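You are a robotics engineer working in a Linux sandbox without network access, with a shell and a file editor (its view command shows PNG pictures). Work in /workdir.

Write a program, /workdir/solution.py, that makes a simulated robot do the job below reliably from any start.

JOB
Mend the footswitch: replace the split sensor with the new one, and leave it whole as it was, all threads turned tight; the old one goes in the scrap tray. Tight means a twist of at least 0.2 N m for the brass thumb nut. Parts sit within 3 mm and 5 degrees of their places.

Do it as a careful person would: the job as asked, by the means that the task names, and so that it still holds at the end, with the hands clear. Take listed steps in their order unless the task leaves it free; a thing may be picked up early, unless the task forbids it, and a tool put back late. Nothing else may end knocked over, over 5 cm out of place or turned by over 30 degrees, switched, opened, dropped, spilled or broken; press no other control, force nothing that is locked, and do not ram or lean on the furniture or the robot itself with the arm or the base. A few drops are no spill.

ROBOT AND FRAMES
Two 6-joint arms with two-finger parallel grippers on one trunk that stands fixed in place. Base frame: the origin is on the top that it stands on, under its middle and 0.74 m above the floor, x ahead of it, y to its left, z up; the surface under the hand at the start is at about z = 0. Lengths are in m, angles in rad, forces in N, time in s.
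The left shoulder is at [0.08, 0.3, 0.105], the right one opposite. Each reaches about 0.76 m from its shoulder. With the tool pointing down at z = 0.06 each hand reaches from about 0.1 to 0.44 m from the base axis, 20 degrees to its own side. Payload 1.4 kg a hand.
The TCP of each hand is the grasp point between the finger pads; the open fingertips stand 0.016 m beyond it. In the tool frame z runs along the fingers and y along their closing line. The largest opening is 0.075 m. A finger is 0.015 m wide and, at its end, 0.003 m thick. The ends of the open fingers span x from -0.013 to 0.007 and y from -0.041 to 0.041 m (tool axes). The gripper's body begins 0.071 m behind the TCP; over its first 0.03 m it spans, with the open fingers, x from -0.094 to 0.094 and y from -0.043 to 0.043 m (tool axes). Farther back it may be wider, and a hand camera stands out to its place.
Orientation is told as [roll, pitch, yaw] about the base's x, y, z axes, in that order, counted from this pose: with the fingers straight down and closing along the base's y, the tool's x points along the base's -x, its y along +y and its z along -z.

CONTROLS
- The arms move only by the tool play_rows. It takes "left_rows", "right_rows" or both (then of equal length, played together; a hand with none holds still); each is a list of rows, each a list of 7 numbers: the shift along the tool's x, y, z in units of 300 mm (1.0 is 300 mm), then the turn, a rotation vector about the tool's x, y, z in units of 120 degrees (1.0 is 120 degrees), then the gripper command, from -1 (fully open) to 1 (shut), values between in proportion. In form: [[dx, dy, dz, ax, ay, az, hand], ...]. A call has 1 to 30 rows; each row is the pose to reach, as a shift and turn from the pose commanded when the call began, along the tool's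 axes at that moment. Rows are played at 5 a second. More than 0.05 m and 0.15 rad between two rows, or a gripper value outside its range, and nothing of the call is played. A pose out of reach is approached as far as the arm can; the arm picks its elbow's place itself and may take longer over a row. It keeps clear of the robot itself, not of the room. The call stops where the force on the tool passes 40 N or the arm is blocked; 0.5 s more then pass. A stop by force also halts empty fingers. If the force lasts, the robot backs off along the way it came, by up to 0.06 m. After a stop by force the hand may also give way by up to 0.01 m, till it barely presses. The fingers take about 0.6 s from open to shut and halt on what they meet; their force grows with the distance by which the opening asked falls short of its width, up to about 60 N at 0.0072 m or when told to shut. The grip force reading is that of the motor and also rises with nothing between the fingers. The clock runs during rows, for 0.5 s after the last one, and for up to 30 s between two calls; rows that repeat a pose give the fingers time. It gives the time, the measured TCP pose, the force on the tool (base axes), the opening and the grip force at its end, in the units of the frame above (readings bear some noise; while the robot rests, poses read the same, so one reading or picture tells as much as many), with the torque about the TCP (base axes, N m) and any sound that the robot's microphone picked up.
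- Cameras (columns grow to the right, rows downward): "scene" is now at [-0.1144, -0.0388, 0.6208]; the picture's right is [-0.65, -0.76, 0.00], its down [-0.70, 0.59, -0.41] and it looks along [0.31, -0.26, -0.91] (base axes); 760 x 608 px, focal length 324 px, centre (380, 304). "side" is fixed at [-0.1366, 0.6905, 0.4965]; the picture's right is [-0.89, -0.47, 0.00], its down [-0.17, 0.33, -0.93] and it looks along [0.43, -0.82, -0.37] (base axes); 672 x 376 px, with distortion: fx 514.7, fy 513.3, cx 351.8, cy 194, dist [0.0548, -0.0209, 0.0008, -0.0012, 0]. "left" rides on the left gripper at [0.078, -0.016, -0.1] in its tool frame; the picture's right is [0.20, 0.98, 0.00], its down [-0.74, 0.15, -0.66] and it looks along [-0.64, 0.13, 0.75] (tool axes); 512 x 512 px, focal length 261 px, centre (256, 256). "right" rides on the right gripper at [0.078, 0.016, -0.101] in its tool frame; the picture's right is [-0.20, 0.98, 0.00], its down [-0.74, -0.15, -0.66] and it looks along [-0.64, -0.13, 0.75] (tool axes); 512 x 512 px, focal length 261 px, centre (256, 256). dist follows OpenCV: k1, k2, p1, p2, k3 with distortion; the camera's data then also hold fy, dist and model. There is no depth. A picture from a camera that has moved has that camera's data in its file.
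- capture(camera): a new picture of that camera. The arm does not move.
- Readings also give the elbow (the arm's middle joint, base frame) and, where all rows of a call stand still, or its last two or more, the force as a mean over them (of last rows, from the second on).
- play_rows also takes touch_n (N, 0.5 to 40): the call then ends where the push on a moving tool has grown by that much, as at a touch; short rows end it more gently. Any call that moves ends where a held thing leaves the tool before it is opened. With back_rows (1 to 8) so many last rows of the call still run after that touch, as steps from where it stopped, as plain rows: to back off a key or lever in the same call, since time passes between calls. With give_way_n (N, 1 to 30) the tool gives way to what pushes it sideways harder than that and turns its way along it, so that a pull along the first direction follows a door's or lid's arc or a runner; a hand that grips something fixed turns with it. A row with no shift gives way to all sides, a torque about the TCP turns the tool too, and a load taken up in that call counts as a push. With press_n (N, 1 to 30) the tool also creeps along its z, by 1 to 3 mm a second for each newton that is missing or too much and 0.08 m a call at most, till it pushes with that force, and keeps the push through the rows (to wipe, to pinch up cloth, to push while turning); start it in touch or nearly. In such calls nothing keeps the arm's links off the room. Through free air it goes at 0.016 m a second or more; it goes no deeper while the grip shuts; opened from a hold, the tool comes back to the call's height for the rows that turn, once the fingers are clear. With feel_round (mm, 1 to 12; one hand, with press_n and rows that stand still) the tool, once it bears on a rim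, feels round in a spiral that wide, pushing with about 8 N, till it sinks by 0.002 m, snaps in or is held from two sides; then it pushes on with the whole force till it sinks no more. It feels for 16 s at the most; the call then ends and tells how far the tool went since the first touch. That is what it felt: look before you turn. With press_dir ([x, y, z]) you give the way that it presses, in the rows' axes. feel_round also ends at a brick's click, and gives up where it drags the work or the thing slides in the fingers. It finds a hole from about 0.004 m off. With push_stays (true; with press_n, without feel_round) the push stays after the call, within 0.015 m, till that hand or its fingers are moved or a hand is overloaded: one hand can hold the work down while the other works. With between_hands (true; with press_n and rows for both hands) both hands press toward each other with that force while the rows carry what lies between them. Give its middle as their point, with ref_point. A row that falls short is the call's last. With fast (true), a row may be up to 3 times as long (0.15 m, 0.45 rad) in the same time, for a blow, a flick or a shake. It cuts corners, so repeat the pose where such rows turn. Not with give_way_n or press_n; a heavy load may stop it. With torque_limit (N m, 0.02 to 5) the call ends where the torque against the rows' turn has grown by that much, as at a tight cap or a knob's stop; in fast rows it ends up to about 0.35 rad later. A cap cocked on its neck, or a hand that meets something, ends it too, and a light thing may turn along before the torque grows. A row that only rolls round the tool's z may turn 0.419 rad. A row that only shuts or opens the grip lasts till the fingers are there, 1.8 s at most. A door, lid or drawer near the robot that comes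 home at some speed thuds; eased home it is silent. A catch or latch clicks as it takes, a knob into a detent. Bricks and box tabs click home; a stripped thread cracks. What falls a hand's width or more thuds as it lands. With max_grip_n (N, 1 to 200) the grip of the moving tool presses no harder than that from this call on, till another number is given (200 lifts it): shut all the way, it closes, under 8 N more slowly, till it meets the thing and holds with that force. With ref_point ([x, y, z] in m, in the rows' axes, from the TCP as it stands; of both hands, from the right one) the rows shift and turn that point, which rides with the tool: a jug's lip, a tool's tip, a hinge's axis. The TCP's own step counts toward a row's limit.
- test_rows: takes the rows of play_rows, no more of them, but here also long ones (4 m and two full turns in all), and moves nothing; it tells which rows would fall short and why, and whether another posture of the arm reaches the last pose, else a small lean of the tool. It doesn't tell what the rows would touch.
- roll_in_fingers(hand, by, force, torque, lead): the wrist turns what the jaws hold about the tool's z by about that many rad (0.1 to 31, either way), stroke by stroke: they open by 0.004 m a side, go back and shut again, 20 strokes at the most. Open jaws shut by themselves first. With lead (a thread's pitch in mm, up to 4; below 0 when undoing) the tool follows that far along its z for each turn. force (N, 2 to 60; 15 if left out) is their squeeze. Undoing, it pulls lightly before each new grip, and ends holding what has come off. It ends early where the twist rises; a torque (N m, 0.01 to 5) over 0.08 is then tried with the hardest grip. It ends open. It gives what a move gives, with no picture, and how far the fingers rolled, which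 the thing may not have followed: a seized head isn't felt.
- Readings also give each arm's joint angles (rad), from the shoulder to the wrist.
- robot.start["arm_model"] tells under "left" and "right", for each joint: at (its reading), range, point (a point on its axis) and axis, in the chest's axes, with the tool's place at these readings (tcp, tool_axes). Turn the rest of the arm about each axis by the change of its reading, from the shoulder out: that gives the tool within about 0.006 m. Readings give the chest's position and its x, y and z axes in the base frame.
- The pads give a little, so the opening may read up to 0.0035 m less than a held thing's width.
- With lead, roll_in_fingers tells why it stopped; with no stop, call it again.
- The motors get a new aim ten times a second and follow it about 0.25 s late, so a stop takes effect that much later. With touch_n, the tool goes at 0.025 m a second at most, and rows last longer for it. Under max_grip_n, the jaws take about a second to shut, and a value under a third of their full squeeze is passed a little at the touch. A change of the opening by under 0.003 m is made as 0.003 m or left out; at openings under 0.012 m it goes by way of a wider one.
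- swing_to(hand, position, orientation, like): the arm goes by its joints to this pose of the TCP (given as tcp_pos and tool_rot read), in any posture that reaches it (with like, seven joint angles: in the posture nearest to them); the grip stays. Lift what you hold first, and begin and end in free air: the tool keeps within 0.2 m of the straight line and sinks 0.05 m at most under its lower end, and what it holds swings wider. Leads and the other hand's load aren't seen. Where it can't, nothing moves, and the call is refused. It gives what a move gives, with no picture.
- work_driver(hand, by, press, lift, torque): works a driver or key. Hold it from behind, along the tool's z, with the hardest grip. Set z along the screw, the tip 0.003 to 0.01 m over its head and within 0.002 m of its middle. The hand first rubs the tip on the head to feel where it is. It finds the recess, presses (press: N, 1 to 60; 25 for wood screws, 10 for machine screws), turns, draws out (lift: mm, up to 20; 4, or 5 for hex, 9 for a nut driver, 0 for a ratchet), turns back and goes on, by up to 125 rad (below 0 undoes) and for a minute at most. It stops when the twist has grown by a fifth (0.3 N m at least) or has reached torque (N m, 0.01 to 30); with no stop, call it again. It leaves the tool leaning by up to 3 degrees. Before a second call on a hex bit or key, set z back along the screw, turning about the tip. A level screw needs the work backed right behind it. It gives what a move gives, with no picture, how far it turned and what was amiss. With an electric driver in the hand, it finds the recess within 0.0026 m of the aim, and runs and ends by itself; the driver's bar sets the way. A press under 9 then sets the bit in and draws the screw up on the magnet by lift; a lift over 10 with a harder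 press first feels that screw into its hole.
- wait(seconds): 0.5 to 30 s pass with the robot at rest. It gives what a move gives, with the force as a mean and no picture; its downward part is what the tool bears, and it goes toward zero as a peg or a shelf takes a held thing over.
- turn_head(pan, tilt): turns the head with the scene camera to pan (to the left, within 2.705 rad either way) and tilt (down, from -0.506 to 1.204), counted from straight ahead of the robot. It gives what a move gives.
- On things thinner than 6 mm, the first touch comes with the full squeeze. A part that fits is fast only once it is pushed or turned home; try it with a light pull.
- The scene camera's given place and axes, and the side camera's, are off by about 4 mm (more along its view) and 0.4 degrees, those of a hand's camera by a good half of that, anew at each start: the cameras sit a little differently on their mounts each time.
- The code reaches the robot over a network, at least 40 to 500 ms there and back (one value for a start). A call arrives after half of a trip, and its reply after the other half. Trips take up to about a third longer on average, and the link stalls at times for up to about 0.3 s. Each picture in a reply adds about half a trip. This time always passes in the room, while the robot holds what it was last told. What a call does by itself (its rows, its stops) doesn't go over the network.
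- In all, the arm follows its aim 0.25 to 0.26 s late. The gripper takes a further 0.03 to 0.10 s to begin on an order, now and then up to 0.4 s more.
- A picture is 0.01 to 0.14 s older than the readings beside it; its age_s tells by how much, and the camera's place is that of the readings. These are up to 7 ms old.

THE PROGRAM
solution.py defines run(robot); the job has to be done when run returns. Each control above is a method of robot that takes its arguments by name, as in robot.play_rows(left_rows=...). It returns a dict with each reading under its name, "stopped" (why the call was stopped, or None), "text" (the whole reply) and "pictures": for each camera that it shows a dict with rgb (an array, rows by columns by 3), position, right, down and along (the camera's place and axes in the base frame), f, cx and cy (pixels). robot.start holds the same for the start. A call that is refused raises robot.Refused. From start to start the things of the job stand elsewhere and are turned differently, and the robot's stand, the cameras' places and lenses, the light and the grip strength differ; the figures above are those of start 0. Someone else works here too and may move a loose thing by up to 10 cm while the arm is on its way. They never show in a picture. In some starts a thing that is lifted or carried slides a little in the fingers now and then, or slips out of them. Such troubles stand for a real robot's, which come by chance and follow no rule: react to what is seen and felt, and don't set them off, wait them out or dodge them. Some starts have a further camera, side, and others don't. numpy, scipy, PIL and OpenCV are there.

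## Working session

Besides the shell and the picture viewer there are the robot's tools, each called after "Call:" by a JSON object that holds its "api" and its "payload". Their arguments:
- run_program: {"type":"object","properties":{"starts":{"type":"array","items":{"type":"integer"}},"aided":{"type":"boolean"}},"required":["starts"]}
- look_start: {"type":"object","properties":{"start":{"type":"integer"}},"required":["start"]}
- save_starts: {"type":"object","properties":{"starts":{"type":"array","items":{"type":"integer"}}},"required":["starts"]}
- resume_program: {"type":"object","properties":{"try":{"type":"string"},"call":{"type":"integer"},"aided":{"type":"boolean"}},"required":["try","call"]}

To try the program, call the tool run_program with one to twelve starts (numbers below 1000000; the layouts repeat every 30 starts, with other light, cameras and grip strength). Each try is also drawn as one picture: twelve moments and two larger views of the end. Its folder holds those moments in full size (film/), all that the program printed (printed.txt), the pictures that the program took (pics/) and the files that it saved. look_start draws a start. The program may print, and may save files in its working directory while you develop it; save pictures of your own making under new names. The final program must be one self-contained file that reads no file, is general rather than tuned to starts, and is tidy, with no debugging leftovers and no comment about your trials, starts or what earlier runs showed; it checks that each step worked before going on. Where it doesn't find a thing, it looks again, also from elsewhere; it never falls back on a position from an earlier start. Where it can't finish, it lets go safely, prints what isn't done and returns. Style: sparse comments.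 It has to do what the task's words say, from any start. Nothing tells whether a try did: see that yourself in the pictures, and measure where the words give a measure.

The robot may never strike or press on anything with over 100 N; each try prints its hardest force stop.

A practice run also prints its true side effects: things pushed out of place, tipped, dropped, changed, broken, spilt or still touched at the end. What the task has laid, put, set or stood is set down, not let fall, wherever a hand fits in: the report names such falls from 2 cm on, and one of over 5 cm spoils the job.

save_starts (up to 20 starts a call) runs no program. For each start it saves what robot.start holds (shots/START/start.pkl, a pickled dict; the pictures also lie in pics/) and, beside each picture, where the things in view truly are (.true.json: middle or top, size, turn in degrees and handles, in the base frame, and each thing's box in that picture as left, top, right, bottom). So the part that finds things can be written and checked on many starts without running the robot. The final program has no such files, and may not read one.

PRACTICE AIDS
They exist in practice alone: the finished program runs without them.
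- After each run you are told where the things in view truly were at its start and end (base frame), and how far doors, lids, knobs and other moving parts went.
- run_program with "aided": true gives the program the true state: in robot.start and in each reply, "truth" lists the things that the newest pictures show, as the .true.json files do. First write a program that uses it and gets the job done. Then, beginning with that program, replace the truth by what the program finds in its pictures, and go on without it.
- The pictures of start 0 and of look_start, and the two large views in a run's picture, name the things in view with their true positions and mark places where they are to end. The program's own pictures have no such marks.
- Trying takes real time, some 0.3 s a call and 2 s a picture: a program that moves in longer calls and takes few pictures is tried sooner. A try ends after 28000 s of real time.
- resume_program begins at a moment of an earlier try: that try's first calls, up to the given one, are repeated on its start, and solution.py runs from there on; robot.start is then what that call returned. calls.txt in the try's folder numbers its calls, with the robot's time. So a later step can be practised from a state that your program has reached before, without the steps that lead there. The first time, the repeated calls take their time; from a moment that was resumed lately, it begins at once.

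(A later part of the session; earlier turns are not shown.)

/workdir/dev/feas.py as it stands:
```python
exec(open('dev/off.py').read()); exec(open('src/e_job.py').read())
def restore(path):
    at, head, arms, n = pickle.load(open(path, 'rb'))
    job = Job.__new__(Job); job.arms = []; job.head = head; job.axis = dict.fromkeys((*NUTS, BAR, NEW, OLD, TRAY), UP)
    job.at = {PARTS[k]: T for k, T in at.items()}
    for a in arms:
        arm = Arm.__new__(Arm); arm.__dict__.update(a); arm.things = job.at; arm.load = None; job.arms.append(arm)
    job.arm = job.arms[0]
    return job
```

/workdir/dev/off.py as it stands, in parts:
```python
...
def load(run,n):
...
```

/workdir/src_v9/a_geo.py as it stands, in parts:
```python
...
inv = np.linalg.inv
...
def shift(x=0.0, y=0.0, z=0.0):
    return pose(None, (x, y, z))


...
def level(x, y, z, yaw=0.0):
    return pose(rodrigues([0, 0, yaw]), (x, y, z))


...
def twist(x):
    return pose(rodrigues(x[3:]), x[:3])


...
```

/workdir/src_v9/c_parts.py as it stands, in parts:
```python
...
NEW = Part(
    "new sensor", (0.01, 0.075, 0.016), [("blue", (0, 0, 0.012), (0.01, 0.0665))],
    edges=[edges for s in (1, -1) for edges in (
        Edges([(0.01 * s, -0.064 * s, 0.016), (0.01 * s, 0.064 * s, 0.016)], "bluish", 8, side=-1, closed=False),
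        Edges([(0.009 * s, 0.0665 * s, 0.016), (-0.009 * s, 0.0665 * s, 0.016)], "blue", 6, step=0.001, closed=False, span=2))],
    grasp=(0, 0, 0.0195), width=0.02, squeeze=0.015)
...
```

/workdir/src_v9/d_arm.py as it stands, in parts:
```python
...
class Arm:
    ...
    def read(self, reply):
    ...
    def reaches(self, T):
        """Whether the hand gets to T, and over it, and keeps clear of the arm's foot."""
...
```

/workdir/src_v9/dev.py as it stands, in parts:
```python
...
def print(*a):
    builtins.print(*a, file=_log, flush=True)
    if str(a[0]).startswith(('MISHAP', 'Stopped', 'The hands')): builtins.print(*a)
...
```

```bash
cd /workdir && grep -H "leant\|touched\|brush" runs/0[23]*/log.txt | sed 's/aim-q \[[^]]*\] //; s/runs.//; s/.log.txt//' | cut -c1-220 | head -40
cat > dev/turn.py <<'E'
exec(open('dev/feas.py').read())
import glob
for run in ('037_start104','037_start129','037_start108'):
    job=restore('runs/%s/cp_scrap.pkl'%run); arm=job.arm
    print(run,arm.hand,arm.limits.T)
    held=inv(NEW.hold)
    for (x,y) in ((0.115,0.3),(0.135,0.3),(0.115,0.26),(0.07,0.26),(0.03,0.26),(0,0.24),(0.085,0.28)):
        for angle in (0.85,1.12):
            row=[]
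            for yaw in (0,0.3,0.6,0.9,-0.3):
                c=''
                for flip in (0,np.pi):
                    place=level(x,y,0,yaw+flip); s=1 if flip==0 else -1
                    for way in (1,-1):
                        leaning=twist([0,0,0.014,0,-angle*s*way,0])@shift(z=-0.013)
                        c+=('T' if way==1 else 'A') if arm.reaches(place@inv(held)) and arm.reaches(place@leaning@inv(held)) else '.'
                row.append(c)
            print((x,y),angle,row)
E
python3 dev/turn.py
```

```text
025_start178:  194s play r 3  [38.1 -111.3 39.2|-0.1 -0.8 -15.1] w25.4 F [-0.4, 0.0, 0.2] M 0.0 G 12.5  ['the right forearm leant on something, up to 8 N']
025_start178:  194s play r 1  [39.2 -111.6 33.6|0.0 -1.0 -14.8] w25.4 F [0.7, 0.3, 0.0] M -0.01 G 13.2  ['the right forearm leant on something, up to 6 N']
029_start121:  162s play r 6  [108.7 -6.7 55.1|0.1 36.9 -90.0] w44.0 F [0.4, 0.1, -0.3] M 0.02 G 0.0 stopped in row 6 (right hand): the arm was blocked; the commanded pose is now the measured one ['the right forearm lean
034_start144:  152s play r 2  [101.0 -8.6 28.7|1.5 37.7 -88.9] w25.2 F [-0.8, -0.6, 2.0] M 0.01 G 16.4  ['the right forearm leant on something, up to 7 N']
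034_start144:  153s play r 1  [99.5 -7.4 28.2|0.2 38.2 -89.9] w44.2 F [0.7, -2.3, 5.3] M 0.13 G 0.0  ['the right forearm leant on something, up to 6 N']
037_start138:  423s play l 4  [135.9 15.1 27.6|-0.0 -0.3 -90.2] w18.4 F [-0.9, 0.2, 0.5] M 0.05 G 35.8  ['the left forearm leant on something, up to 6 N']
037_start104 right [[-2.58 -1.54  0.03 -1.54  0.03 -2.06]
 [ 3.02  2.06  3.05  1.54  3.11  2.06]]
(0.115, 0.3) 0.85 ['....', 'T...', 'T...', '..T.', '....']
(0.115, 0.3) 1.12 ['....', 'T...', 'T...', '..T.', '....']
(0.135, 0.3) 0.85 ['....', 'T...', '....', '....', '....']
(0.135, 0.3) 1.12 ['....', 'T...', '....', '....', '....']
(0.115, 0.26) 0.85 ['....', 'T.T.', 'T.T.', 'T.T.', '....']
(0.115, 0.26) 1.12 ['....', 'T.T.', 'T.T.', 'T.T.', '....']
(0.07, 0.26) 0.85 ['..T.', 'T.T.', 'T.T.', 'T.T.', '..T.']
(0.07, 0.26) 1.12 ['..T.', 'T.T.', 'T.T.', 'T.T.', '..T.']
(0.03, 0.26) 0.85 ['..T.', '..T.', 'T.T.', 'T.T.', '..T.']
(0.03, 0.26) 1.12 ['..T.', '..T.', 'T.T.', 'T.T.', '..T.']
(0, 0.24) 0.85 ['..T.', '..T.', 'T.T.', 'T.T.', '..T.']
(0, 0.24) 1.12 ['..T.', '..T.', '..T.', '....', '..T.']
(0.085, 0.28) 0.85 ['..T.', 'T.T.', 'T.T.', 'T.T.', '....']
(0.085, 0.28) 1.12 ['..T.', 'T.T.', 'T.T.', 'T.T.', '....']
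037_start129 right [[-2.58 -1.54  0.03 -1.54  0.03 -2.06]
 [ 3.02  2.06  3.05  1.54  3.11  2.06]]
(0.115, 0.3) 0.85 ['..T.', 'T.T.', 'T.T.', 'T.T.', '..T.']
(0.115, 0.3) 1.12 ['..T.', 'T.T.', 'T.T.', 'T.T.', '..T.']
(0.135, 0.3) 0.85 ['..T.', 'T.T.', 'T.T.', 'T.T.', '..T.']
(0.135, 0.3) 1.12 ['..T.', 'T.T.', 'T.T.', 'T.T.', '..T.']
(0.115, 0.26) 0.85 ['..T.', 'T.T.', 'T.T.', 'T.T.', '..T.']
(0.115, 0.26) 1.12 ['..T.', 'T.T.', 'T.T.', 'T.T.', '..T.']
(0.07, 0.26) 0.85 ['..T.', 'T.T.', 'T.T.', 'T.T.', '..T.']
(0.07, 0.26) 1.12 ['..T.', 'T.T.', 'T.T.', 'T.T.', '..T.']
(0.03, 0.26) 0.85 ['..T.', 'T.T.', 'T.T.', 'T.T.', '..T.']
(0.03, 0.26) 1.12 ['..T.', '..T.', '..T.', '....', '..T.']
(0, 0.24) 0.85 ['..T.', '..T.', 'T.T.', 'T.T.', '..T.']
(0, 0.24) 1.12 ['..T.', '..T.', '....', '....', '..T.']
(0.085, 0.28) 0.85 ['..T.', 'T.T.', 'T.T.', 'T.T.', '..T.']
(0.085, 0.28) 1.12 ['..T.', 'T.T.', 'T.T.', 'T.T.', '..T.']
037_start108 left [[-2.58 -1.54  0.03 -1.54  0.03 -2.06]
 [ 3.02  2.06  3.05  1.54  3.11  2.06]]
(0.115, 0.3) 0.85 ['..T.', 'T...', 'T...', 'T...', '..T.']
(0.115, 0.3) 1.12 ['....', '....', '....', 'T...', '..T.']
(0.135, 0.3) 0.85 ['T.T.', 'T.T.', 'T.T.', 'T...', '..T.']
(0.135, 0.3) 1.12 ['....', '....', 'T...', 'T...', '..T.']
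(0.115, 0.26) 0.85 ['..T.', 'T...', 'T...', 'T...', '..T.']
(0.115, 0.26) 1.12 ['....', '....', 'T...', 'T...', '....']
(0.07, 0.26) 0.85 ['....', '....', 'T...', '....', '..T.']
(0.07, 0.26) 1.12 ['....', '....', '....', '....', '....']
(0.03, 0.26) 0.85 ['....', '....', '....', '....', '....']
(0.03, 0.26) 1.12 ['....', '....', '....', '....', '....']
(0, 0.24) 0.85 ['....', '....', '....', '....', '....']
(0, 0.24) 1.12 ['....', '....', '....', '....', '....']
(0.085, 0.28) 0.85 ['..T.', '....', 'T...', 'T...', '..T.']
(0.085, 0.28) 1.12 ['....', '....', '....', 'T...', '..T.']
```

```bash
cd /workdir && python3 - <<'E'
import pickle,glob,json
for run in ('025_start178','029_start121','034_start144'):
    last={}
    for f in sorted(glob.glob('runs/%s/k*.pkl'%run)):
        k=pickle.load(open(f,'rb'))
        for t in k['truth'] or []:
            if 'leaflet' in t['name'] or 'can' in t['name']:
                if t['centre']!=last.get(t['name']): print(f,k['time'],t)
                last[t['name']]=t['centre']
E
grep -B12 -A6 "leant" runs/025_start178/log.txt | grep -v "refine\|sight" | sed 's/aim-q \[[^]]*\] //' | cut -c1-200; ls shots | head -50; ls runs/025_start178 | grep -v "^k"
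```

```text
runs/025_start178/k013.pkl 112.1 {'name': 'empty drink can', 'centre': [0.052, -0.47, 0.058], 'size': [0.066, 0.066, 0.115], 'yaw': -15.0, 'tilt': 0, 'foot_top_z': [0.0, 0.115]}
runs/029_start121/k061.pkl 500.5 {'name': 'empty drink can', 'centre': [0.052, -0.47, 0.058], 'size': [0.066, 0.066, 0.115], 'yaw': -15.0, 'tilt': 0, 'foot_top_z': [0.0, 0.115]}
runs/029_start121/k064.pkl 521.3 {'name': 'footswitch leaflet', 'centre': [0.47, -0.703, 0.133], 'size': [0.42, 0.193, 0.265], 'yaw': -86.0, 'tilt': 0, 'foot_top_z': [0.0, 0.265]}
runs/034_start144/k026.pkl 256.1 {'name': 'empty drink can', 'centre': [0.052, -0.52, 0.058], 'size': [0.066, 0.066, 0.115], 'yaw': -15.0, 'tilt': 0, 'foot_top_z': [0.0, 0.115]}
  held [0.0 0.2 -0.8|-0.2 -0.0 0.0] 0.83 [-1.8 -97.2 46.2|-0.3 -0.3 -169.2]
  pic 21 brass thumb nut [0.255, -0.387, 0.052] yaw -42.0 tilt 0 z [0.045, 0.06]
  held [0.0 0.2 -0.8|-0.2 -0.0 0.0] 0.79 [-1.6 -97.3 46.2|-0.4 -0.4 -169.2]
  192s play r 18  [36.9 -110.3 68.6|0.1 -0.6 -14.5] w25.4 F [-1.1, 1.4, -0.7] M 0.11 G 12.7  
  pic 22 brass thumb nut [0.293, -0.397, 0.056] yaw -157.0 tilt 1 z [0.048, 0.063]
  held [0.0 0.2 -0.8|-0.2 -0.0 0.0] 0.66 [36.7 -107.3 48.6|-0.7 -0.2 75.9]
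  194s play r 3  [38.1 -111.3 39.2|-0.1 -0.8 -15.1] w25.4 F [-0.4, 0.0, 0.2] M 0.0 G 12.5  ['the right forearm leant on something, up to 8 N']
  194s play r 1  [39.2 -111.6 33.6|0.0 -1.0 -14.8] w25.4 F [0.7, 0.3, 0.0] M -0.01 G 13.2  ['the right forearm leant on something, up to 6 N']
  195s play r 1  [37.0 -110.2 32.5|0.0 -0.6 -14.8] w39.4 F [-0.2, 0.9, 1.4] M -0.02 G 0.0  
  197s play r 5  [36.6 -110.0 78.6|0.0 -0.4 -14.7] w39.4 F [-1.5, -0.3, -1.1] M 0.05 G 0.1  
=== checkpoint undo1 call 84 sim 196.9 real 300
  200s play r 12  [-1.1 27.5 100.1|0.3 -0.1 -90.0] w24.3 F [1.7, -1.7, 0.1] M 0.05 G 0.2  
  pic 23 
0
1
10
11
12
13
14
15
16
17
18
19
2
20
21
22
23
24
25
26
27
28
29
3
4
5
6
7
8
9
calls.txt
cp_baroff.pkl
cp_baron.pkl
cp_new.pkl
cp_nut0.pkl
cp_nut1.pkl
cp_scrap.pkl
cp_survey.pkl
cp_undo0.pkl
cp_undo1.pkl
film
film.png
log.txt
pics
printed.txt
solution.py
```

```bash
cd /workdir && python3 - <<'E'
import json,glob
for s in range(30):
    seen={}
    for f in glob.glob('shots/%d/**/*.true.json'%s,recursive=True):
        d=json.load(open(f))
        for t in (d if isinstance(d,list) else d.get('things',d.get('truth',[]))):
            seen[t['name']]=t
    m=seen.get('sensor mount'); l=seen.get('footswitch leaflet')
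    c=lambda t:t.get('centre',t.get('middle'))
    print(s,m and c(m),l and (c(l),l.get('yaw',l.get('turn'))), l and m and [round(a-b,3) for a,b in zip(c(l),c(m))][:2])
E
ls runs/025_start178/film; ls runs/025_start178/pics | head -40 | tr '\n' ' '
```

```text
0 [0.257, -0.29, 0.022] None None
1 [0.257, -0.29, 0.022] None None
2 [0.257, -0.29, 0.022] None None
3 [0.257, -0.29, 0.022] None None
4 [0.257, -0.29, 0.022] None None
5 [0.257, -0.29, 0.022] None None
6 [0.257, -0.29, 0.022] None None
7 [0.257, -0.29, 0.022] None None
8 [0.257, -0.29, 0.022] ([0.45, -0.487, 0.133], -91.0) [0.193, -0.197]
9 [0.257, -0.34, 0.022] None None
10 [0.257, -0.29, 0.022] None None
11 [0.207, 0.06, 0.022] ([0.423, -0.142, 0.133], -88.0) [0.216, -0.202]
12 [0.257, -0.29, 0.022] None None
13 [0.257, -0.29, 0.022] None None
14 [0.257, -0.29, 0.022] None None
15 [0.207, 0.06, 0.022] ([0.494, -0.217, 0.133], -95.0) [0.287, -0.277]
16 [0.257, -0.29, 0.022] None None
17 [0.257, -0.29, 0.022] None None
18 [0.207, 0.06, 0.022] ([0.433, -0.245, 0.133], -75.0) [0.226, -0.305]
19 [0.257, -0.29, 0.022] None None
20 [0.257, -0.29, 0.022] None None
21 [0.257, -0.29, 0.022] None None
22 [0.257, -0.29, 0.022] None None
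23 [0.207, 0.06, 0.022] ([0.496, -0.238, 0.133], -91.0) [0.289, -0.298]
24 [0.257, -0.34, 0.022] None None
25 [0.257, -0.29, 0.022] None None
26 [0.207, 0.06, 0.022] ([0.491, -0.167, 0.133], -78.0) [0.284, -0.227]
27 [0.257, -0.29, 0.022] None None
28 [0.257, -0.29, 0.022] None None
29 [0.207, 0.06, 0.022] ([0.439, -0.166, 0.133], -99.0) [0.232, -0.226]
00_0s.png
01_28s.png
02_56s.png
03_85s.png
04_112s.png
05_148s.png
06_180s.png
07_224s.png
08_282s.png
09_356s.png
10_441s.png
11_525s.png
000_left.json 000_left.png 000_right.json 000_right.png 000_scene.json 000_scene.png 000_side.json 000_side.png 004_right.json 004_right.png 005_right.json 005_right.png 008_right.json 008_right.png 010_right.json 010_right.png 013_right.json 013_right.png 015_right.json 015_right.png 020_right.json 020_right.png 029_right.json 029_right.png 034_right.json 034_right.png 039_right.json 039_right.png 046_right.json 046_right.png 051_right.json 051_right.png 052_right.json 052_right.png 055_right.json 055_right.png 065_right.json 065_right.png 067_right.json 067_right.png 
```

View /workdir/runs/025_start178/film.png

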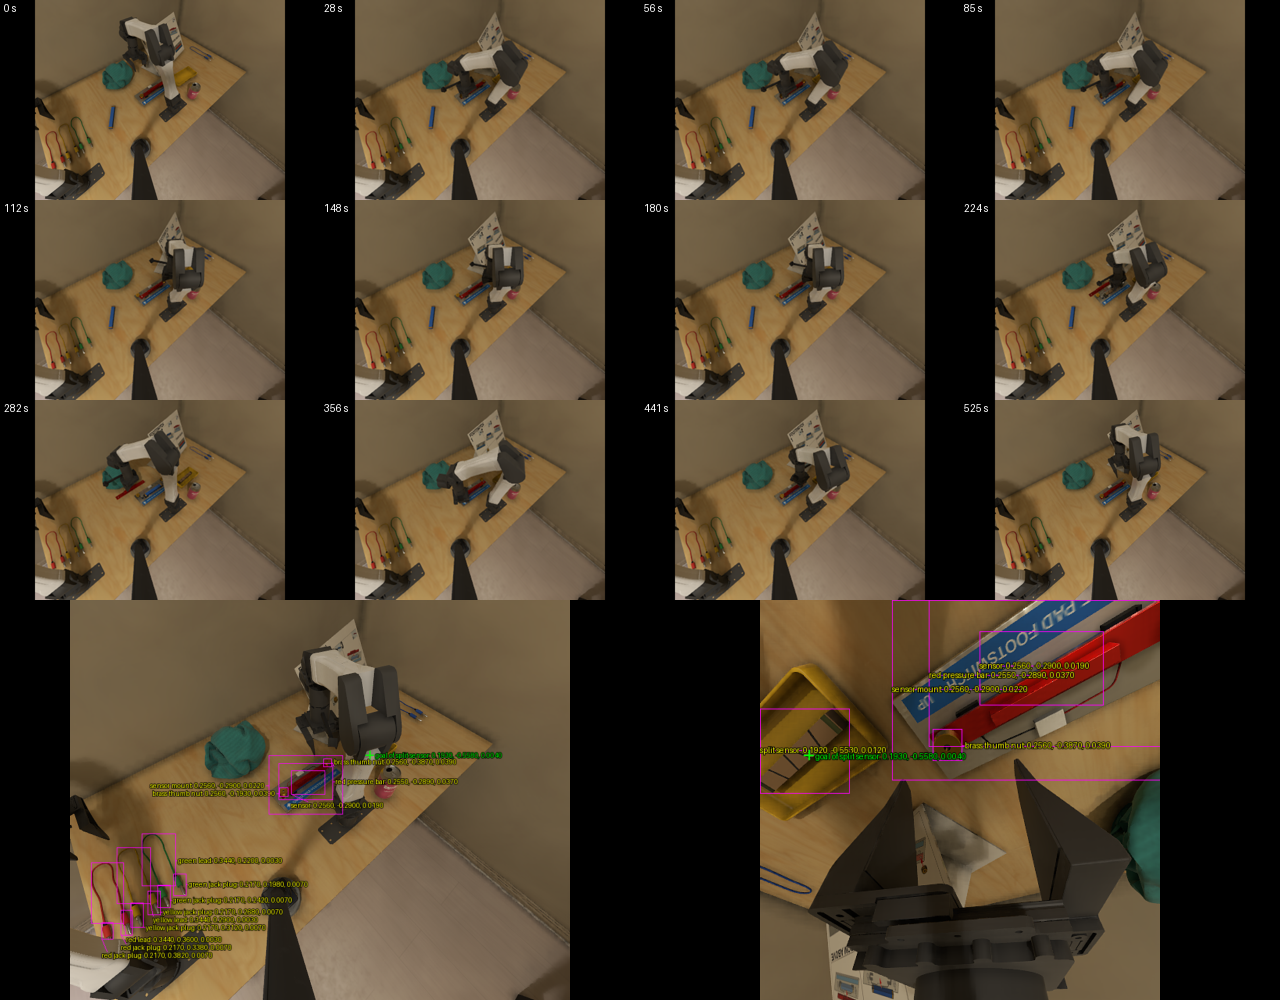

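```bash
cd /workdir && python3 - <<'E'
import pickle,glob,json,numpy as np
L={}
for d in sorted(glob.glob('runs/0[23]*')):
    last={}; out=[]
    for f in sorted(glob.glob(d+'/k*.pkl')):
        try: k=pickle.load(open(f,'rb'))
        except Exception: continue
        for t in k.get('truth') or []:
            if 'leaflet' in t['name'] or 'can' in t['name'] or 'shirt' in t['name']:
                n=t['name']
                if n in last and np.abs(np.subtract(t['centre'],last[n])).max()>0.0015: out.append((f[-7:-4],n[-7:],last[n],t['centre']))
                if n not in last and 'leaflet' in n: L.setdefault(int(d.split('start')[1])%30,set()).add((tuple(t['centre']),t['yaw']))
                last[n]=t['centre']
    if out: print(d,out)
for s in sorted(L): print(s,L[s])
E
```

```text
runs/020_start143 [('031', 't-shirt', [0.48, 0.184, 0.046], [0.483, 0.179, 0.044]), ('032', 't-shirt', [0.483, 0.179, 0.044], [0.481, 0.182, 0.044])]
runs/025_start157 [('034', 'leaflet', [0.499, -0.584, 0.133], [0.507, -0.584, 0.133]), ('035', 'leaflet', [0.507, -0.584, 0.133], [0.515, -0.583, 0.133])]
runs/029_start108 [('034', 'leaflet', [0.433, -0.245, 0.133], [0.435, -0.245, 0.133]), ('038', 't-shirt', [0.481, 0.184, 0.046], [0.479, 0.184, 0.043]), ('039', 't-shirt', [0.479, 0.184, 0.043], [0.478, 0.184, 0.041])]
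runs/029_start121 [('018', 't-shirt', [0.53, -0.166, 0.046], [0.525, -0.163, 0.043]), ('023', 't-shirt', [0.525, -0.163, 0.043], [0.525, -0.165, 0.042])]
runs/030_start113 [('036', 't-shirt', [0.48, 0.184, 0.046], [0.48, 0.189, 0.043]), ('044', 't-shirt', [0.48, 0.189, 0.043], [0.49, 0.122, 0.039])]
runs/030_start121 [('070', 't-shirt', [0.53, -0.166, 0.046], [0.52, -0.162, 0.039])]
runs/031_start113 [('032', 't-shirt', [0.48, 0.184, 0.046], [0.428, 0.257, 0.032]), ('043', 't-shirt', [0.428, 0.257, 0.032], [0.429, 0.258, 0.034]), ('044', 't-shirt', [0.429, 0.258, 0.034], [0.434, 0.257, 0.031])]
runs/031_start122 [('036', 't-shirt', [0.53, -0.166, 0.046], [0.523, -0.166, 0.038])]
runs/032_start113 [('036', 't-shirt', [0.48, 0.184, 0.046], [0.477, 0.194, 0.042]), ('040', 't-shirt', [0.477, 0.194, 0.042], [0.487, 0.149, 0.039])]
runs/033_start108 [('028', 'leaflet', [0.433, -0.245, 0.133], [0.442, -0.248, 0.133]), ('029', 'leaflet', [0.442, -0.248, 0.133], [0.452, -0.25, 0.133])]
runs/034_start106 [('035', 'leaflet', [0.475, -0.547, 0.133], [0.481, -0.55, 0.133]), ('036', 'leaflet', [0.481, -0.55, 0.133], [0.49, -0.553, 0.133])]
runs/037_start138 [('061', 'leaflet', [0.433, -0.245, 0.133], [0.434, -0.248, 0.133]), ('062', 'leaflet', [0.434, -0.248, 0.133], [0.438, -0.255, 0.133])]
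1 {((0.47, -0.703, 0.133), -86.0), ((0.489, -0.631, 0.133), -88.0)}
2 {((0.544, -0.544, 0.133), -90.0)}
7 {((0.499, -0.584, 0.133), -85.0)}
8 {((0.45, -0.487, 0.133), -91.0)}
11 {((0.423, -0.142, 0.133), -88.0)}
15 {((0.494, -0.217, 0.133), -95.0)}
16 {((0.475, -0.547, 0.133), -105.0)}
18 {((0.433, -0.245, 0.133), -75.0)}
22 {((0.446, -0.523, 0.133), -95.0)}
23 {((0.496, -0.238, 0.133), -92.0), ((0.496, -0.238, 0.133), -91.0)}
24 {((0.48, -0.633, 0.133), -92.0)}
26 {((0.491, -0.167, 0.133), -78.0)}
29 {((0.439, -0.166, 0.133), -99.0)}
```

Call:
{"api": "look_start", "payload": {"start": 178}}

```text
time: 0.0
left_tcp_pos: [0.3956, 0.2962, 0.1209]
left_tool_rot: [-0.005, 0.021, 0.0]
left_wrist_force: [-0.3, -0.4, -0.2]
left_ft_torque: [-0.02, 0.0, -0.01]
left_width: 0.075
left_gripper_force: 0.1
left_joint angles: [0.007, 0.443, 0.0, 1.302, 1.417, 1.566, 0.007]
left_elbow: [0.1931, 0.299, 0.344]
right_tcp_pos: [0.3975, -0.296, 0.1261]
right_tool_rot: [0.005, 0.023, -0.002]
right_wrist_force: [0.3, 0.8, 0.5]
right_ft_torque: [-0.05, -0.02, 0.0]
right_width: 0.075
right_gripper_force: 0.0
right_joint angles: [0.009, 0.454, 0.0, 1.265, 1.445, 1.566, 0.009]
right_elbow: [0.196, -0.2991, 0.342]
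chest position: [0.0001, 0.0001, 0.1049]
chest axes: [[1.0, 0.0, 0.0], [0.0, 1.0, 0.0], [0.0, 0.0, 1.0]]
head pan, tilt: [-0.707, 1.049]
pictures: runs/038_start178/pics/000_scene.png, runs/038_start178/pics/000_right.png, runs/038_start178/pics/000_left.png, runs/038_start178/pics/000_side.png
```

```bash
cd /workdir; ls; ls src; wc -l src/*; cat build.sh
```

```text
__pycache__
build.sh
buildx.sh
crop.py
dev
kv.py
lg.sh
mont.py
pics
rect.py
runs
shots
solution.py
src
src_v1
src_v2
src_v3
src_v4
src_v5
src_v6
src_v7
src_v8
src_v9
start0
summ.py
a_geo.py
b_edges.py
c_parts.py
d_arm.py
dev.py
e_job.py
x1.py
x10.py
x2.py
x3.py
x4.py
x5.py
x6.py
x7.py
x8.py
x9.py
   97 src/a_geo.py
  238 src/b_edges.py
  143 src/c_parts.py
  357 src/d_arm.py
   92 src/dev.py
  743 src/e_job.py
   18 src/x1.py
   47 src/x10.py
   25 src/x2.py
   31 src/x3.py
   57 src/x4.py
   24 src/x5.py
   41 src/x6.py
   13 src/x7.py
   26 src/x8.py
   15 src/x9.py
 1967 total
#!/bin/bash
# usage: build.sh [RUN CHECKPOINT|- -] [STOP]
cd /workdir
if [ -n "$1" ] && [ "$1" != - ]; then R="('$1','$2')"; grep "checkpoint $2 " runs/$1/log.txt; else R=None; fi
{ cat src/a_geo.py src/b_edges.py src/c_parts.py src/d_arm.py src/dev.py; echo "RESUME = $R; STOP = '$3'; DROP = '$DROP'.split()"; cat src/e_job.py; } > solution.py
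python3 -m py_compile solution.py; date
```

```bash
cd /workdir; sed -n 1,420p src/e_job.py
```

```text
# ---------------------------------------------------------------- the job

class Job:
    def __init__(self, robot):
        self.robot = robot
        self.head = robot.start["pictures"]["scene"]["position"]
        self.at = {BAR: shift(z=BAR_REST), OLD: shift(z=SEAT), NEW: None, TRAY: None,
                   **{nut: shift(0, y, NUT_REST) for nut, y in STUDS_OF.items()}}
        self.axis = dict.fromkeys(self.at, UP)
        self.arms = [Arm(robot, hand, self.at) for hand in ("left", "right")]

    # ------------------------------------------------------------ finding things

    def overview(self, target):
        """A picture from the head, turned towards a point of the base frame."""
        towards = target - np.array(self.head)
        tilt = np.arctan2(-towards[2], norm(towards[:2]))
        self.robot.turn_head(pan=float(np.arctan2(towards[1], towards[0])), tilt=float(np.clip(tilt, 0, 1.2)))
        return Picture(self.robot.capture(camera="scene")["pictures"]["scene"])

    def survey(self):
        """Finds the footswitch and what belongs to it, and makes the nearer arm ready."""
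        picture = Picture(self.robot.start["pictures"]["scene"])
        mount, share = spot(picture, MOUNT, (0.25, 0, 0), 0.5)
        for y in (-0.3, 0.3, 0):
            if share > 0.35:
                break
            for arm in self.arms:
                if arm.points[0, 1] * y > 0:
                    arm.move(arm.rest_pose(0.16))
            other = self.overview(np.array([0.25, y, 0]))
            T, more = spot(other, MOUNT, (0.25, y, 0), 0.4)
            if more > share:
                picture, mount, share = other, T, more
        if share < 0.2:
            raise Trouble("the footswitch is not to be seen")
        picture.pose = inv(mount) @ picture.pose
        for part in (NEW, TRAY):
            self.at[part] = self.spot(picture, part, np.eye(4), 0.5)
        for arm in self.arms:
            arm.mount = mount
        self.arms.sort(key=lambda arm: norm(arm.points[0, :2] - mount[:2, 3]))
        self.use(self.arm)

    def use(self, arm):
        """Clears the way for an arm; before its first work it looks at its fingers and at the mount."""
        for idle in self.arms:
            if idle is not arm and idle.woken and apart(idle.where(), idle.rest_pose()) > 0.03:
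                idle.travel(idle.rest_pose())
        if arm.woken:
            return
        arm.move(arm.rest_pose(), OPEN)
        shoulder = apply(inv(arm.base()), arm.points[0])[:2]
        outward, distance = np.arctan2(-shoulder[1], -shoulder[0]), norm(shoulder)
        x, y = shoulder * (1 - min(distance, 0.33) / distance)
        sightings, calibrated = 0, False
        for turn, z in ((0, 0.125), (0.9, 0.1), (-0.9, 0.1), (0.4, 0.125), (-0.4, 0.11)):
            arm.move(downward(x, y, z, outward + turn))
            calibrated = calibrated or arm.calibrate_eye()
            sightings += arm.look().mounted
            if calibrated and sightings >= 3:
                break
        if arm is self.arm and not sightings:
            raise Trouble("the %s hand does not see the footswitch" % arm.hand)
        arm.woken = True

    def floor(self, x, y):
        if abs(x) < 0.055 and abs(y) < 0.13:
            return PLATE_TOP
        return TRAY_FLOOR if self.in_tray([(x, y, 0)]) else 0.0

    def support(self, x, y, z):
        """The height nearest to z at which a part may lie there."""
        floor = self.floor(x, y)
        return min([floor] + [SEAT, BAR_REST, NUT_REST] * (floor == PLATE_TOP), key=lambda height: abs(height - z))

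    def in_tray(self, points):
        tray = self.at[TRAY]
        return tray is not None and (abs(apply(inv(tray), points)[:, :2]) < TRAY.size[:2]).all()

    def spot(self, picture, part, around, radius):
        """A part's rough pose, turned as near as can be to around; look-alikes are left out."""
        hidden, view = picture.hidden.copy(), inv(picture.pose)
        if part is NEW:
            picture.cover(view, LABEL, 3)
        if part in NUTS or part is TRAY:
            for nut in NUTS:
                if nut is not part and apart(self.at[nut], around) > 0.02:
                    picture.cover(view @ self.at[nut], nut.corners * ((3, 3, 1) if radius > 0.2 else 0.9), 1)
        if part in NUTS and self.at[TRAY] is not None:
            picture.cover(view @ raised(self.at[TRAY], 0), TRAY.corners * (1.2, 1.1, 1))
        T, share = spot(picture, part, around[:3, 3], radius)
        if part is OLD and share < 0.4 and radius > 0.05:
            other, more = spot(picture, OLD_BODY, raised(around, 0.014)[:3, 3], radius)
            if more > 0.1:
                T, share = other, 0.4
        picture.hidden = hidden
        if share < {OLD: 0.22, TRAY: 0.3}.get(part, 0.45 if radius > 0.2 else 0.25):
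            return None
        return level(*T[:3, 3], heading(around) + (0 if part.round else wrap(heading(T) - heading(around), np.pi)))

    def height_on_stud(self, picture, nut, z):
        T, share = refine(picture, shift(0, STUDS_OF[nut], z), (0.001, 0.001, 0.003, 0, 0, 0), nut.stages(7, 4, 2, 2))
        return T[2, 3] if share > 0.4 and NUT_REST - 0.003 < T[2, 3] < NUT_FREE + 0.0025 else None

    def headroom(self, part, line):
        """How near a part's middle line comes to the table or to what stands on it."""
        walls = [] if self.at[TRAY] is None else [(self.at[TRAY] @ T, size) for T, size in TRAY_WALLS]
        return min(line[:, 2].min(), gap(FIXTURES + walls + self.arm.solids(but=part), line).min())

    def fit_sensor(self, picture, part, T):
        """The pose of a sensor near T by its outline, however it is propped, but as if not rolled; or None."""
        eye, half = picture.pose[:3, 3], shift(z=part.size[2] / 2)
        ray = apply(T, part.patches[0][1] * UP) - eye
        places = [level(*(eye + ray * (z - eye[2]) / ray[2]), heading(T)) @ twist([0, 0, -0.006, pitch, 0, 0])
                  for z, pitch in itertools.product((0.016, 0.028, 0.04, 0.052), (0, 0.2, -0.2))]
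        last = places[0] if self.at[part] is None else self.at[part] @ half
        guesses = [place @ twist([0, 0, 0, 0, roll, 0]) for place in (*places, last) for roll in (0, 0.8, 1.57, -0.8)]
        fits = []
        for _ in range(2):
            for guess in guesses:
                other, share = fit_fallen(picture, part, guess @ inv(half))
                line = apply(other @ half, part.line)
                in_view = picture.shows(picture.project(inv(picture.pose), line)).mean()
                score = share * (0.6 + 0.4 * in_view) - min(3 * apart(other @ half, last), 0.1)
                fits.append((other @ half, score * (1 if 0.004 < self.headroom(part, line) < 0.016 else 0.6)))
            fits.sort(key=lambda fit: -fit[1])
            guesses = [middle @ shift(0, along) for middle, _ in fits[:5] for along in np.arange(-0.044, 0.045, 0.008)]
        best, score = fits[0]
        note("  split", best, round(score, 2))  # dev
        if score < 0.33:
            return None
        return level(*best[:3, 3], heading(best)) @ twist([0, 0, 0, np.arcsin(best[2, 1]), 0, 0]) @ inv(half)

    def tumbled(self, picture, part, T, upright=None, share=0):
        """Notes where the top of a part near T points. If it has fallen over, gives an upright pose in its place.

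        upright is the best pose that was found for it as it should lie, and share how well that fits.
        """
        self.axis[part], half = UP, UP * part.size[2] / 2
        if part is NEW and upright is not None:
            self.axis[part] = gold_side(picture, upright)
        if part in (OLD, NEW):
            if share > 0.42 and (self.axis[part] == UP).all():
                if 0.002 < self.headroom(part, apply(upright, part.line + half)) < 0.02:
                    return None
            T = self.fit_sensor(picture, part, T)
            if part is NEW and T is not None:
                self.axis[part] = gold_side(picture, T)
            return T
        if part.round and share < 0.7:
            least = max(share + 0.05, 0.27)
            guesses = [(0, yaw, tilt) for tilt, count in ((0, 1), (0.8, 6), (1.57, 10), (2.35, 6), (3.14, 1))
                       for yaw in np.arange(count) * 2 * np.pi / count]
        elif part is BAR and share < 0.55:
            least = 300 if upright is None else max(300, 1.1 * red_within(picture, upright))
            guesses = itertools.product((0, 0.013, -0.013, 0.026, -0.026), [0], (0, 1, -1, 1.57, -1.57, 2, -2))
        else:
            return None
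        eye, z = picture.pose[:3, 3], self.floor(*T[:2, 3])
        ray = apply(T, part.patches[0][1]) - eye
        if part.round and gap([(self.at[BAR], BAR.boxes[0])], np.linspace(eye, eye + ray * eye[2] / -ray[2], 150)).min() < 0.002:
            z = NUT_REST
        middle, best = eye + ray * (z + 0.011 - eye[2]) / ray[2], None
        for along, yaw, tilt in guesses:
            guess = level(*middle, heading(T) + yaw) @ twist([0, along, 0, 0, tilt, 0]) @ shift(*-half)
            other, more = fit_fallen(picture, part, guess)
            if more > least:
                best, least = other, more
        if best is None or best[2, 2] > UPRIGHT:
            return None
        self.axis[part], middle = best[:3, 2], apply(best, half)
        foot = middle[2] - half[2] * np.cos(lean(best)) - part.size[0] * np.sin(lean(best))
        z, ray = self.support(*middle[:2], foot), middle - eye
        note("  tumbled", best[:3, 2], round(least, 2), round(share, 2), middle, z)  # dev
        return level(*(middle + part.round * ray * (z - foot) / ray[2])[:2], z, heading(T if part.round else best))

    def locate(self, arm, part, guess):
        """A part's pose as the hand's camera sees it near guess, or None."""
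        picture = arm.look()
        T = self.spot(picture, part, guess, 0.025)
        if T is None or apart(T, guess) > 0.02:
            T = self.spot(picture, part, guess, 0.12)
        if T is None:
            return self.fit_sensor(picture, part, guess) if part is OLD else None
        spin = 0 if part.round else 0.05
        ray = apply(T, (0, 0, part.patches[0][1][2])) - picture.pose[:3, 3]
        free, share = None, 0.2
        for z in [T[2, 3]] + [z for z in (0.003, 0.018, 0.034) if abs(z - T[2, 3]) > 0.007]:
            other, more = refine(picture, shift(*ray * (z - T[2, 3]) / ray[2]) @ T,
                                 (0.006, 0.006, 0.012, 0.08, 0.08 if part.round else 0.02, spin),
                                 part.stages(12, 8, 5, 3, 2, 2))
            if more > share + 0.1:
                free, share = other, more
            if share > 0.55:
                break
        if part is BAR and free is not None and threaded(free):
            self.axis[part] = UP
            return aligned(shift(z=BAR_REST), free)
        fallen = self.tumbled(picture, part, T, free, share)
        if fallen is not None or free is None:
            return fallen
        if part.round and apart(free, shift(0, STUDS_OF[part])) < 0.005:
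            z = self.height_on_stud(picture, part, free[2, 3])
            if z:
                return level(0, STUDS_OF[part], z, heading(guess))
        z = self.support(*free[:3, 3])
        if not picture.mounted and part is NEW and lean(free) < 0.12:
            flat = arm.learn(picture, part.stages(12, 8, 5, 3, 2, 2), flattened(T, z), (0.01, 0.01, 0, 0, 0, 0.05))
            return free if flat is None else flat
        sunk = free[2, 3] < self.floor(*free[:2, 3]) - 0.002 and lean(free) < 0.2
        if sunk or (abs(z - free[2, 3]) < (0.006 if part.round else 0.004) and lean(free) < 0.1):
            flat, flat_share = refine(picture, flattened(shift(*ray * (z - free[2, 3]) / ray[2]) @ free, z),
                                      (0.004, 0.004, 0, 0, 0, spin), part.stages(6, 3, 2, 2))
            if flat_share > 0.6 * share or (sunk and part.round):
                return flat
        return free

    def search(self, part, arm):
        """Yields likely places of a part, as seen from the head and then by the hand from further places."""
        last = self.at[part]
        around = np.eye(4) if last is None else flattened(last, 0)
        for offset in (None, (0, 0, 0), (0, 0.03, 1), (0, -0.03, -1), (0, 0.15, 0), (0, -0.15, 0),
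                       (0.06, 0.3, 0), (0.06, -0.3, 0), (-0.06, 0.07, 0), (0.08, -0.07, 0)):
            pictures = []
            if offset:
                view = self.view_pose(arm, np.clip(around[0, 3] + offset[0], -0.06, 0.04), around[1, 3] + offset[1], offset[2])
                if view is None:
                    continue
                self.use(arm)
                arm.travel(view, None if arm.load else OPEN)
                pictures.append(arm.look())
            pictures.append(self.overview(apply(arm.base(), around[:3, 3])))
            pictures[-1].pose = inv(arm.base()) @ pictures[-1].pose
            radii = (0.5,) if last is None else (0.06, 0.15) if part is OLD else (0.06, 0.3)
            for picture, radius in itertools.product(pictures, radii):
                T = self.spot(picture, part, around, radius)
                if T is not None:
                    yield raised(T, max(T[2, 3], self.floor(*T[:2, 3])))

    def view_pose(self, arm, x, y, turn):
        out = np.array([x, y]) - apply(inv(arm.base()), arm.points[0])[:2]
        T = downward(x, y, 0.115, np.arctan2(out[1], out[0]) + turn)
        return T if arm.reaches(T) else None

    # ------------------------------------------------------------ taking and placing

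    def facing(self, arm, part, T, along=0.0):
        """Of the like poses of a part, the one in which the arm holds it best, or None.

        along is how far from its usual place the part is to be gripped.
        """
        hold = inv(arm.held) if arm.load is part else shift(0, along) @ part.hold
        best, least = None, np.inf
        for turn in np.arange(0, 6.28, np.pi / 12 if part.round else np.pi):
            like = T @ level(0, 0, 0, turn)
            if arm.reaches(like @ hold):
                cost = abs(arm.joints_for(like @ hold)[5] - (arm.q[5] if arm.load in NUTS else 0))
                cost += (9 if part is BAR else 0.5) * (turn > 0 and not part.round)
                if part.round:
                    fingers = apply(shift(z=0.003) @ like @ hold, finger_points(part.width + 0.012))
                    cost -= 1000 * min(gap([CRADLE, *FIXTURES, *arm.solids(but=part)], fingers).min(), 0.004)
                    cost += 60 * self.askew(part, like)
                if cost < least:
                    best, least = like, cost
        return best

    def askew(self, part, T):
        """How far the fingers' closing line at T is from a diameter of a nut."""
        return abs(self.axis[part] @ T[:3, 0]) if part.round else 0

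    def grasp(self, part, T, arms):
        """The first arm that can take a part at T, if need be off its middle: arm, pose and offset, or None."""
        options = [(arm, self.facing(arm, part, T, along), along) for along in part.offsets for arm in arms]

        def crowded(option):
            arm, like, along = option
            jaws = apply(like @ shift(0, along) @ part.hold, JAWS)
            return not part.round and gap(FIXTURES[1:] + arm.solids(but=part), jaws).min() < 0.004

        return min((option for option in options if option[1] is not None), key=crowded, default=None)

    def aside(self, part, arms):
        """A free place for a part that these arms reach."""
        places = [level(0, y, 0, np.pi / 2) for y in (0.19, 0.24, 0.29, -0.17)]
        if part.round:
            places = [shift(0.037, 1.14 * side * STUDS_OF[part], PLATE_TOP) for side in (1, -1)] + places
        else:
            places = [shift(x, y) for y in (0.04, -0.04, 0.1) for x in (0.085, 0.135)] + places + [shift(0.085, -0.1)]
        for T in places:
            points = apply(T, part.line)
            gaps = [(abs(apply(inv(place), points)[:, :2]) - other.size[:2]).max(1).min()
                    for other, place in self.at.items() if other is not part and place is not None]
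            if min(gaps) > part.size[0] + 0.008 and all(self.facing(arm, part, T) is not None for arm in arms):
                return T
        raise Trouble("there is no free place for the %s" % part.name)

    def approach(self, part, arm, T, along):
        """Brings the open fingers round a part, by looks on the way down; None if it is not there."""
        opening = part.width + (0.012 if part.round else 0.024)
        near = False
        for count in range(10):
            hold = shift(0, along) @ part.hold
            tool = shift(z=part.size[2] + 0.022 - hold[2, 3]) @ T @ hold
            if not near:
                tool = raised(tool, np.clip(tool[2, 3] + 0.04, 0.085, 0.1))
                if arm.joints_for(tool) is None:
                    tool = raised(tool, 0.08)
            arm.travel(tool, opening)
            seen = self.locate(arm, part, T)
            if seen is None:
                return None
            astray = abs(apply(inv(T) @ seen, part.ends)[:, :2] - part.ends[:, :2]).max()
            self.at[part], T = aligned(seen, T if self.at[part] is None else self.at[part]), seen
            if part.round and self.on_stud(part):
                raise Mishap("the %s is on its stud" % part.name)
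            if max(astray, apart(arm.where(), T @ hold)) > 0.02 or self.askew(part, T) > 0.3 or not arm.reaches(T @ hold):
                grasp, near = self.grasp(part, T, [arm]), False
                if grasp is None:
                    raise Mishap("the %s is out of reach" % part.name)
                _, T, along = grasp
            elif near and astray < 0.003 + 0.001 * count:
                arm.move(T @ hold, pace=0.008)
                return T
            else:
                near = True
        return None

    def pick(self, part, arm, again=False):
        """Finds a part and lifts it with this arm. One that lies far off or propped is first laid flat nearby."""
        known = [] if self.at[part] is None else [self.at[part]]
        for T in itertools.chain(known, self.search(part, arm)):
            grasp = self.grasp(part, T, [arm]) or self.grasp(part, T, self.arms)
            if grasp is None:
                continue
            taker = grasp[0]
            self.use(taker)
            T = self.approach(part, *grasp)
            if T is not None:
                self.seize(taker, part, T)
                askew = abs((part.hold @ taker.held)[1, 3]) > 0.012 or lean(T) > 0.03
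                if taker is not arm or (askew and part is not OLD and not again):
                    self.put_down(taker, self.aside(part, [taker, arm]))
                    self.pick(part, arm, again=True)
                return
        raise Trouble("the %s is not to be found within reach" % part.name)

    def seize(self, arm, part, T):
        """Grips a part at T and lifts it. One that has fallen over is stood up first, to be taken anew."""
        arm.grip(part.squeeze)
        if self.axis[part][2] > UPRIGHT and (part.round or arm.spans(part)):
            arm.take(part, T)
            self.lift(arm)
            return
        if part is BAR and not arm.grips():
            # Upside down, it has no handle on top.
            arm.grip(CLEAR)
            arm.move(shift(z=-0.014) @ arm.where(), pace=0.005)
            T = shift(z=-0.014) @ T
        arm.grip(np.clip(arm.width - 0.004, 0, part.squeeze))
        if not arm.grips():
            raise Mishap("the fingers missed the %s" % part.name)
        arm.load, arm.held = part, inv(arm.where()) @ T
        self.lift(arm)
        if part is not OLD:
            (self.stand_up if part.round else self.roll_up)(arm)
            raise Mishap("the %s had fallen over" % part.name)

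    def turning_place(self, arm, tools):
        """A free place before the mount where the hand can take the poses that tools gives for it."""
        now = heading(arm.where() @ arm.held)
        places = [*itertools.product((0.1, 0.115), (0, 0.05, 0.1, 0.15, 0.2, -0.05)), (0.115, 0.3), (0.135, 0.3)]
        for yaw, (x, y) in itertools.product(sorted((0, np.pi), key=lambda yaw: abs(wrap(yaw - now))), places):
            place = level(x, y, 0, yaw)
            room = gap(arm.solids(but=arm.load), apply(place, np.linspace((0, -0.1, 0), (0, 0.1, 0), 20))).min()
            if room > 0.02 and all(arm.reaches(T) for T in [place @ inv(arm.held), *tools(place)]):
                return place
        raise Trouble("there is no room to turn the %s over" % arm.load.name)

    def roll_up(self, arm):
        """Sets a long part that is held askew down leaning so far that it settles a quarter turn nearer upright."""
        part, T = arm.load, arm.where() @ arm.held
        if part is BAR:
            self.tumbled(arm.look(), part, T)
            known, angle = arm.width < 0.022, ROLL_BAR * (arm.width > 0.014)
        elif arm.width < part.width - 0.0035:
            known, angle = True, ROLL_SIDE
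        else:
            known, angle = False, ROLL_FLAT * (self.axis[part][2] < 0)
        top = (0.3, 0, 0) + known * self.axis[part]
        leaning = twist([0, 0, 0.014, 0, -angle * np.sign(top @ T[:3, 0]), 0]) @ shift(z=-0.013)
        place = self.turning_place(arm, lambda place: [place @ leaning @ inv(arm.held)])
        if abs(wrap(heading(place) - heading(T))) > 0.5:
            arm.rise(0.125)
            arm.move(raised(place @ inv(arm.held), 0.125))
        arm.travel(raised(place, CARRY) @ inv(arm.held))
        arm.move(shift(z=0.02) @ place @ leaning @ inv(arm.held))
        self.lower(arm, place @ leaning)
        self.at[part] = place
        arm.move(shift(z=0.06) @ place @ part.hold)

    def lift(self, arm):
        """Lifts what the hand holds straight up, unless it is fast to something, and gives its pose."""
        part, start = arm.load, arm.where()
        height = CARRY - apply(start @ arm.held, part.ends)[:, 2].min()
        for z in (0.008, height) if height > 0.012 else (height,) if height > 0.002 else ():
            arm.move(shift(z=z) @ start, pace=0.006)
            if arm.pull() > 7:
                arm.move(start, pace=0.006)
                self.at[part] = arm.let_go()
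                raise Mishap("the %s does not come free" % part.name)
        return arm.see_load(arm.look())

    def put_down(self, arm, goal):
        """Carries the load over goal, lowers it till it bears, and lets go."""
        part = arm.load
```

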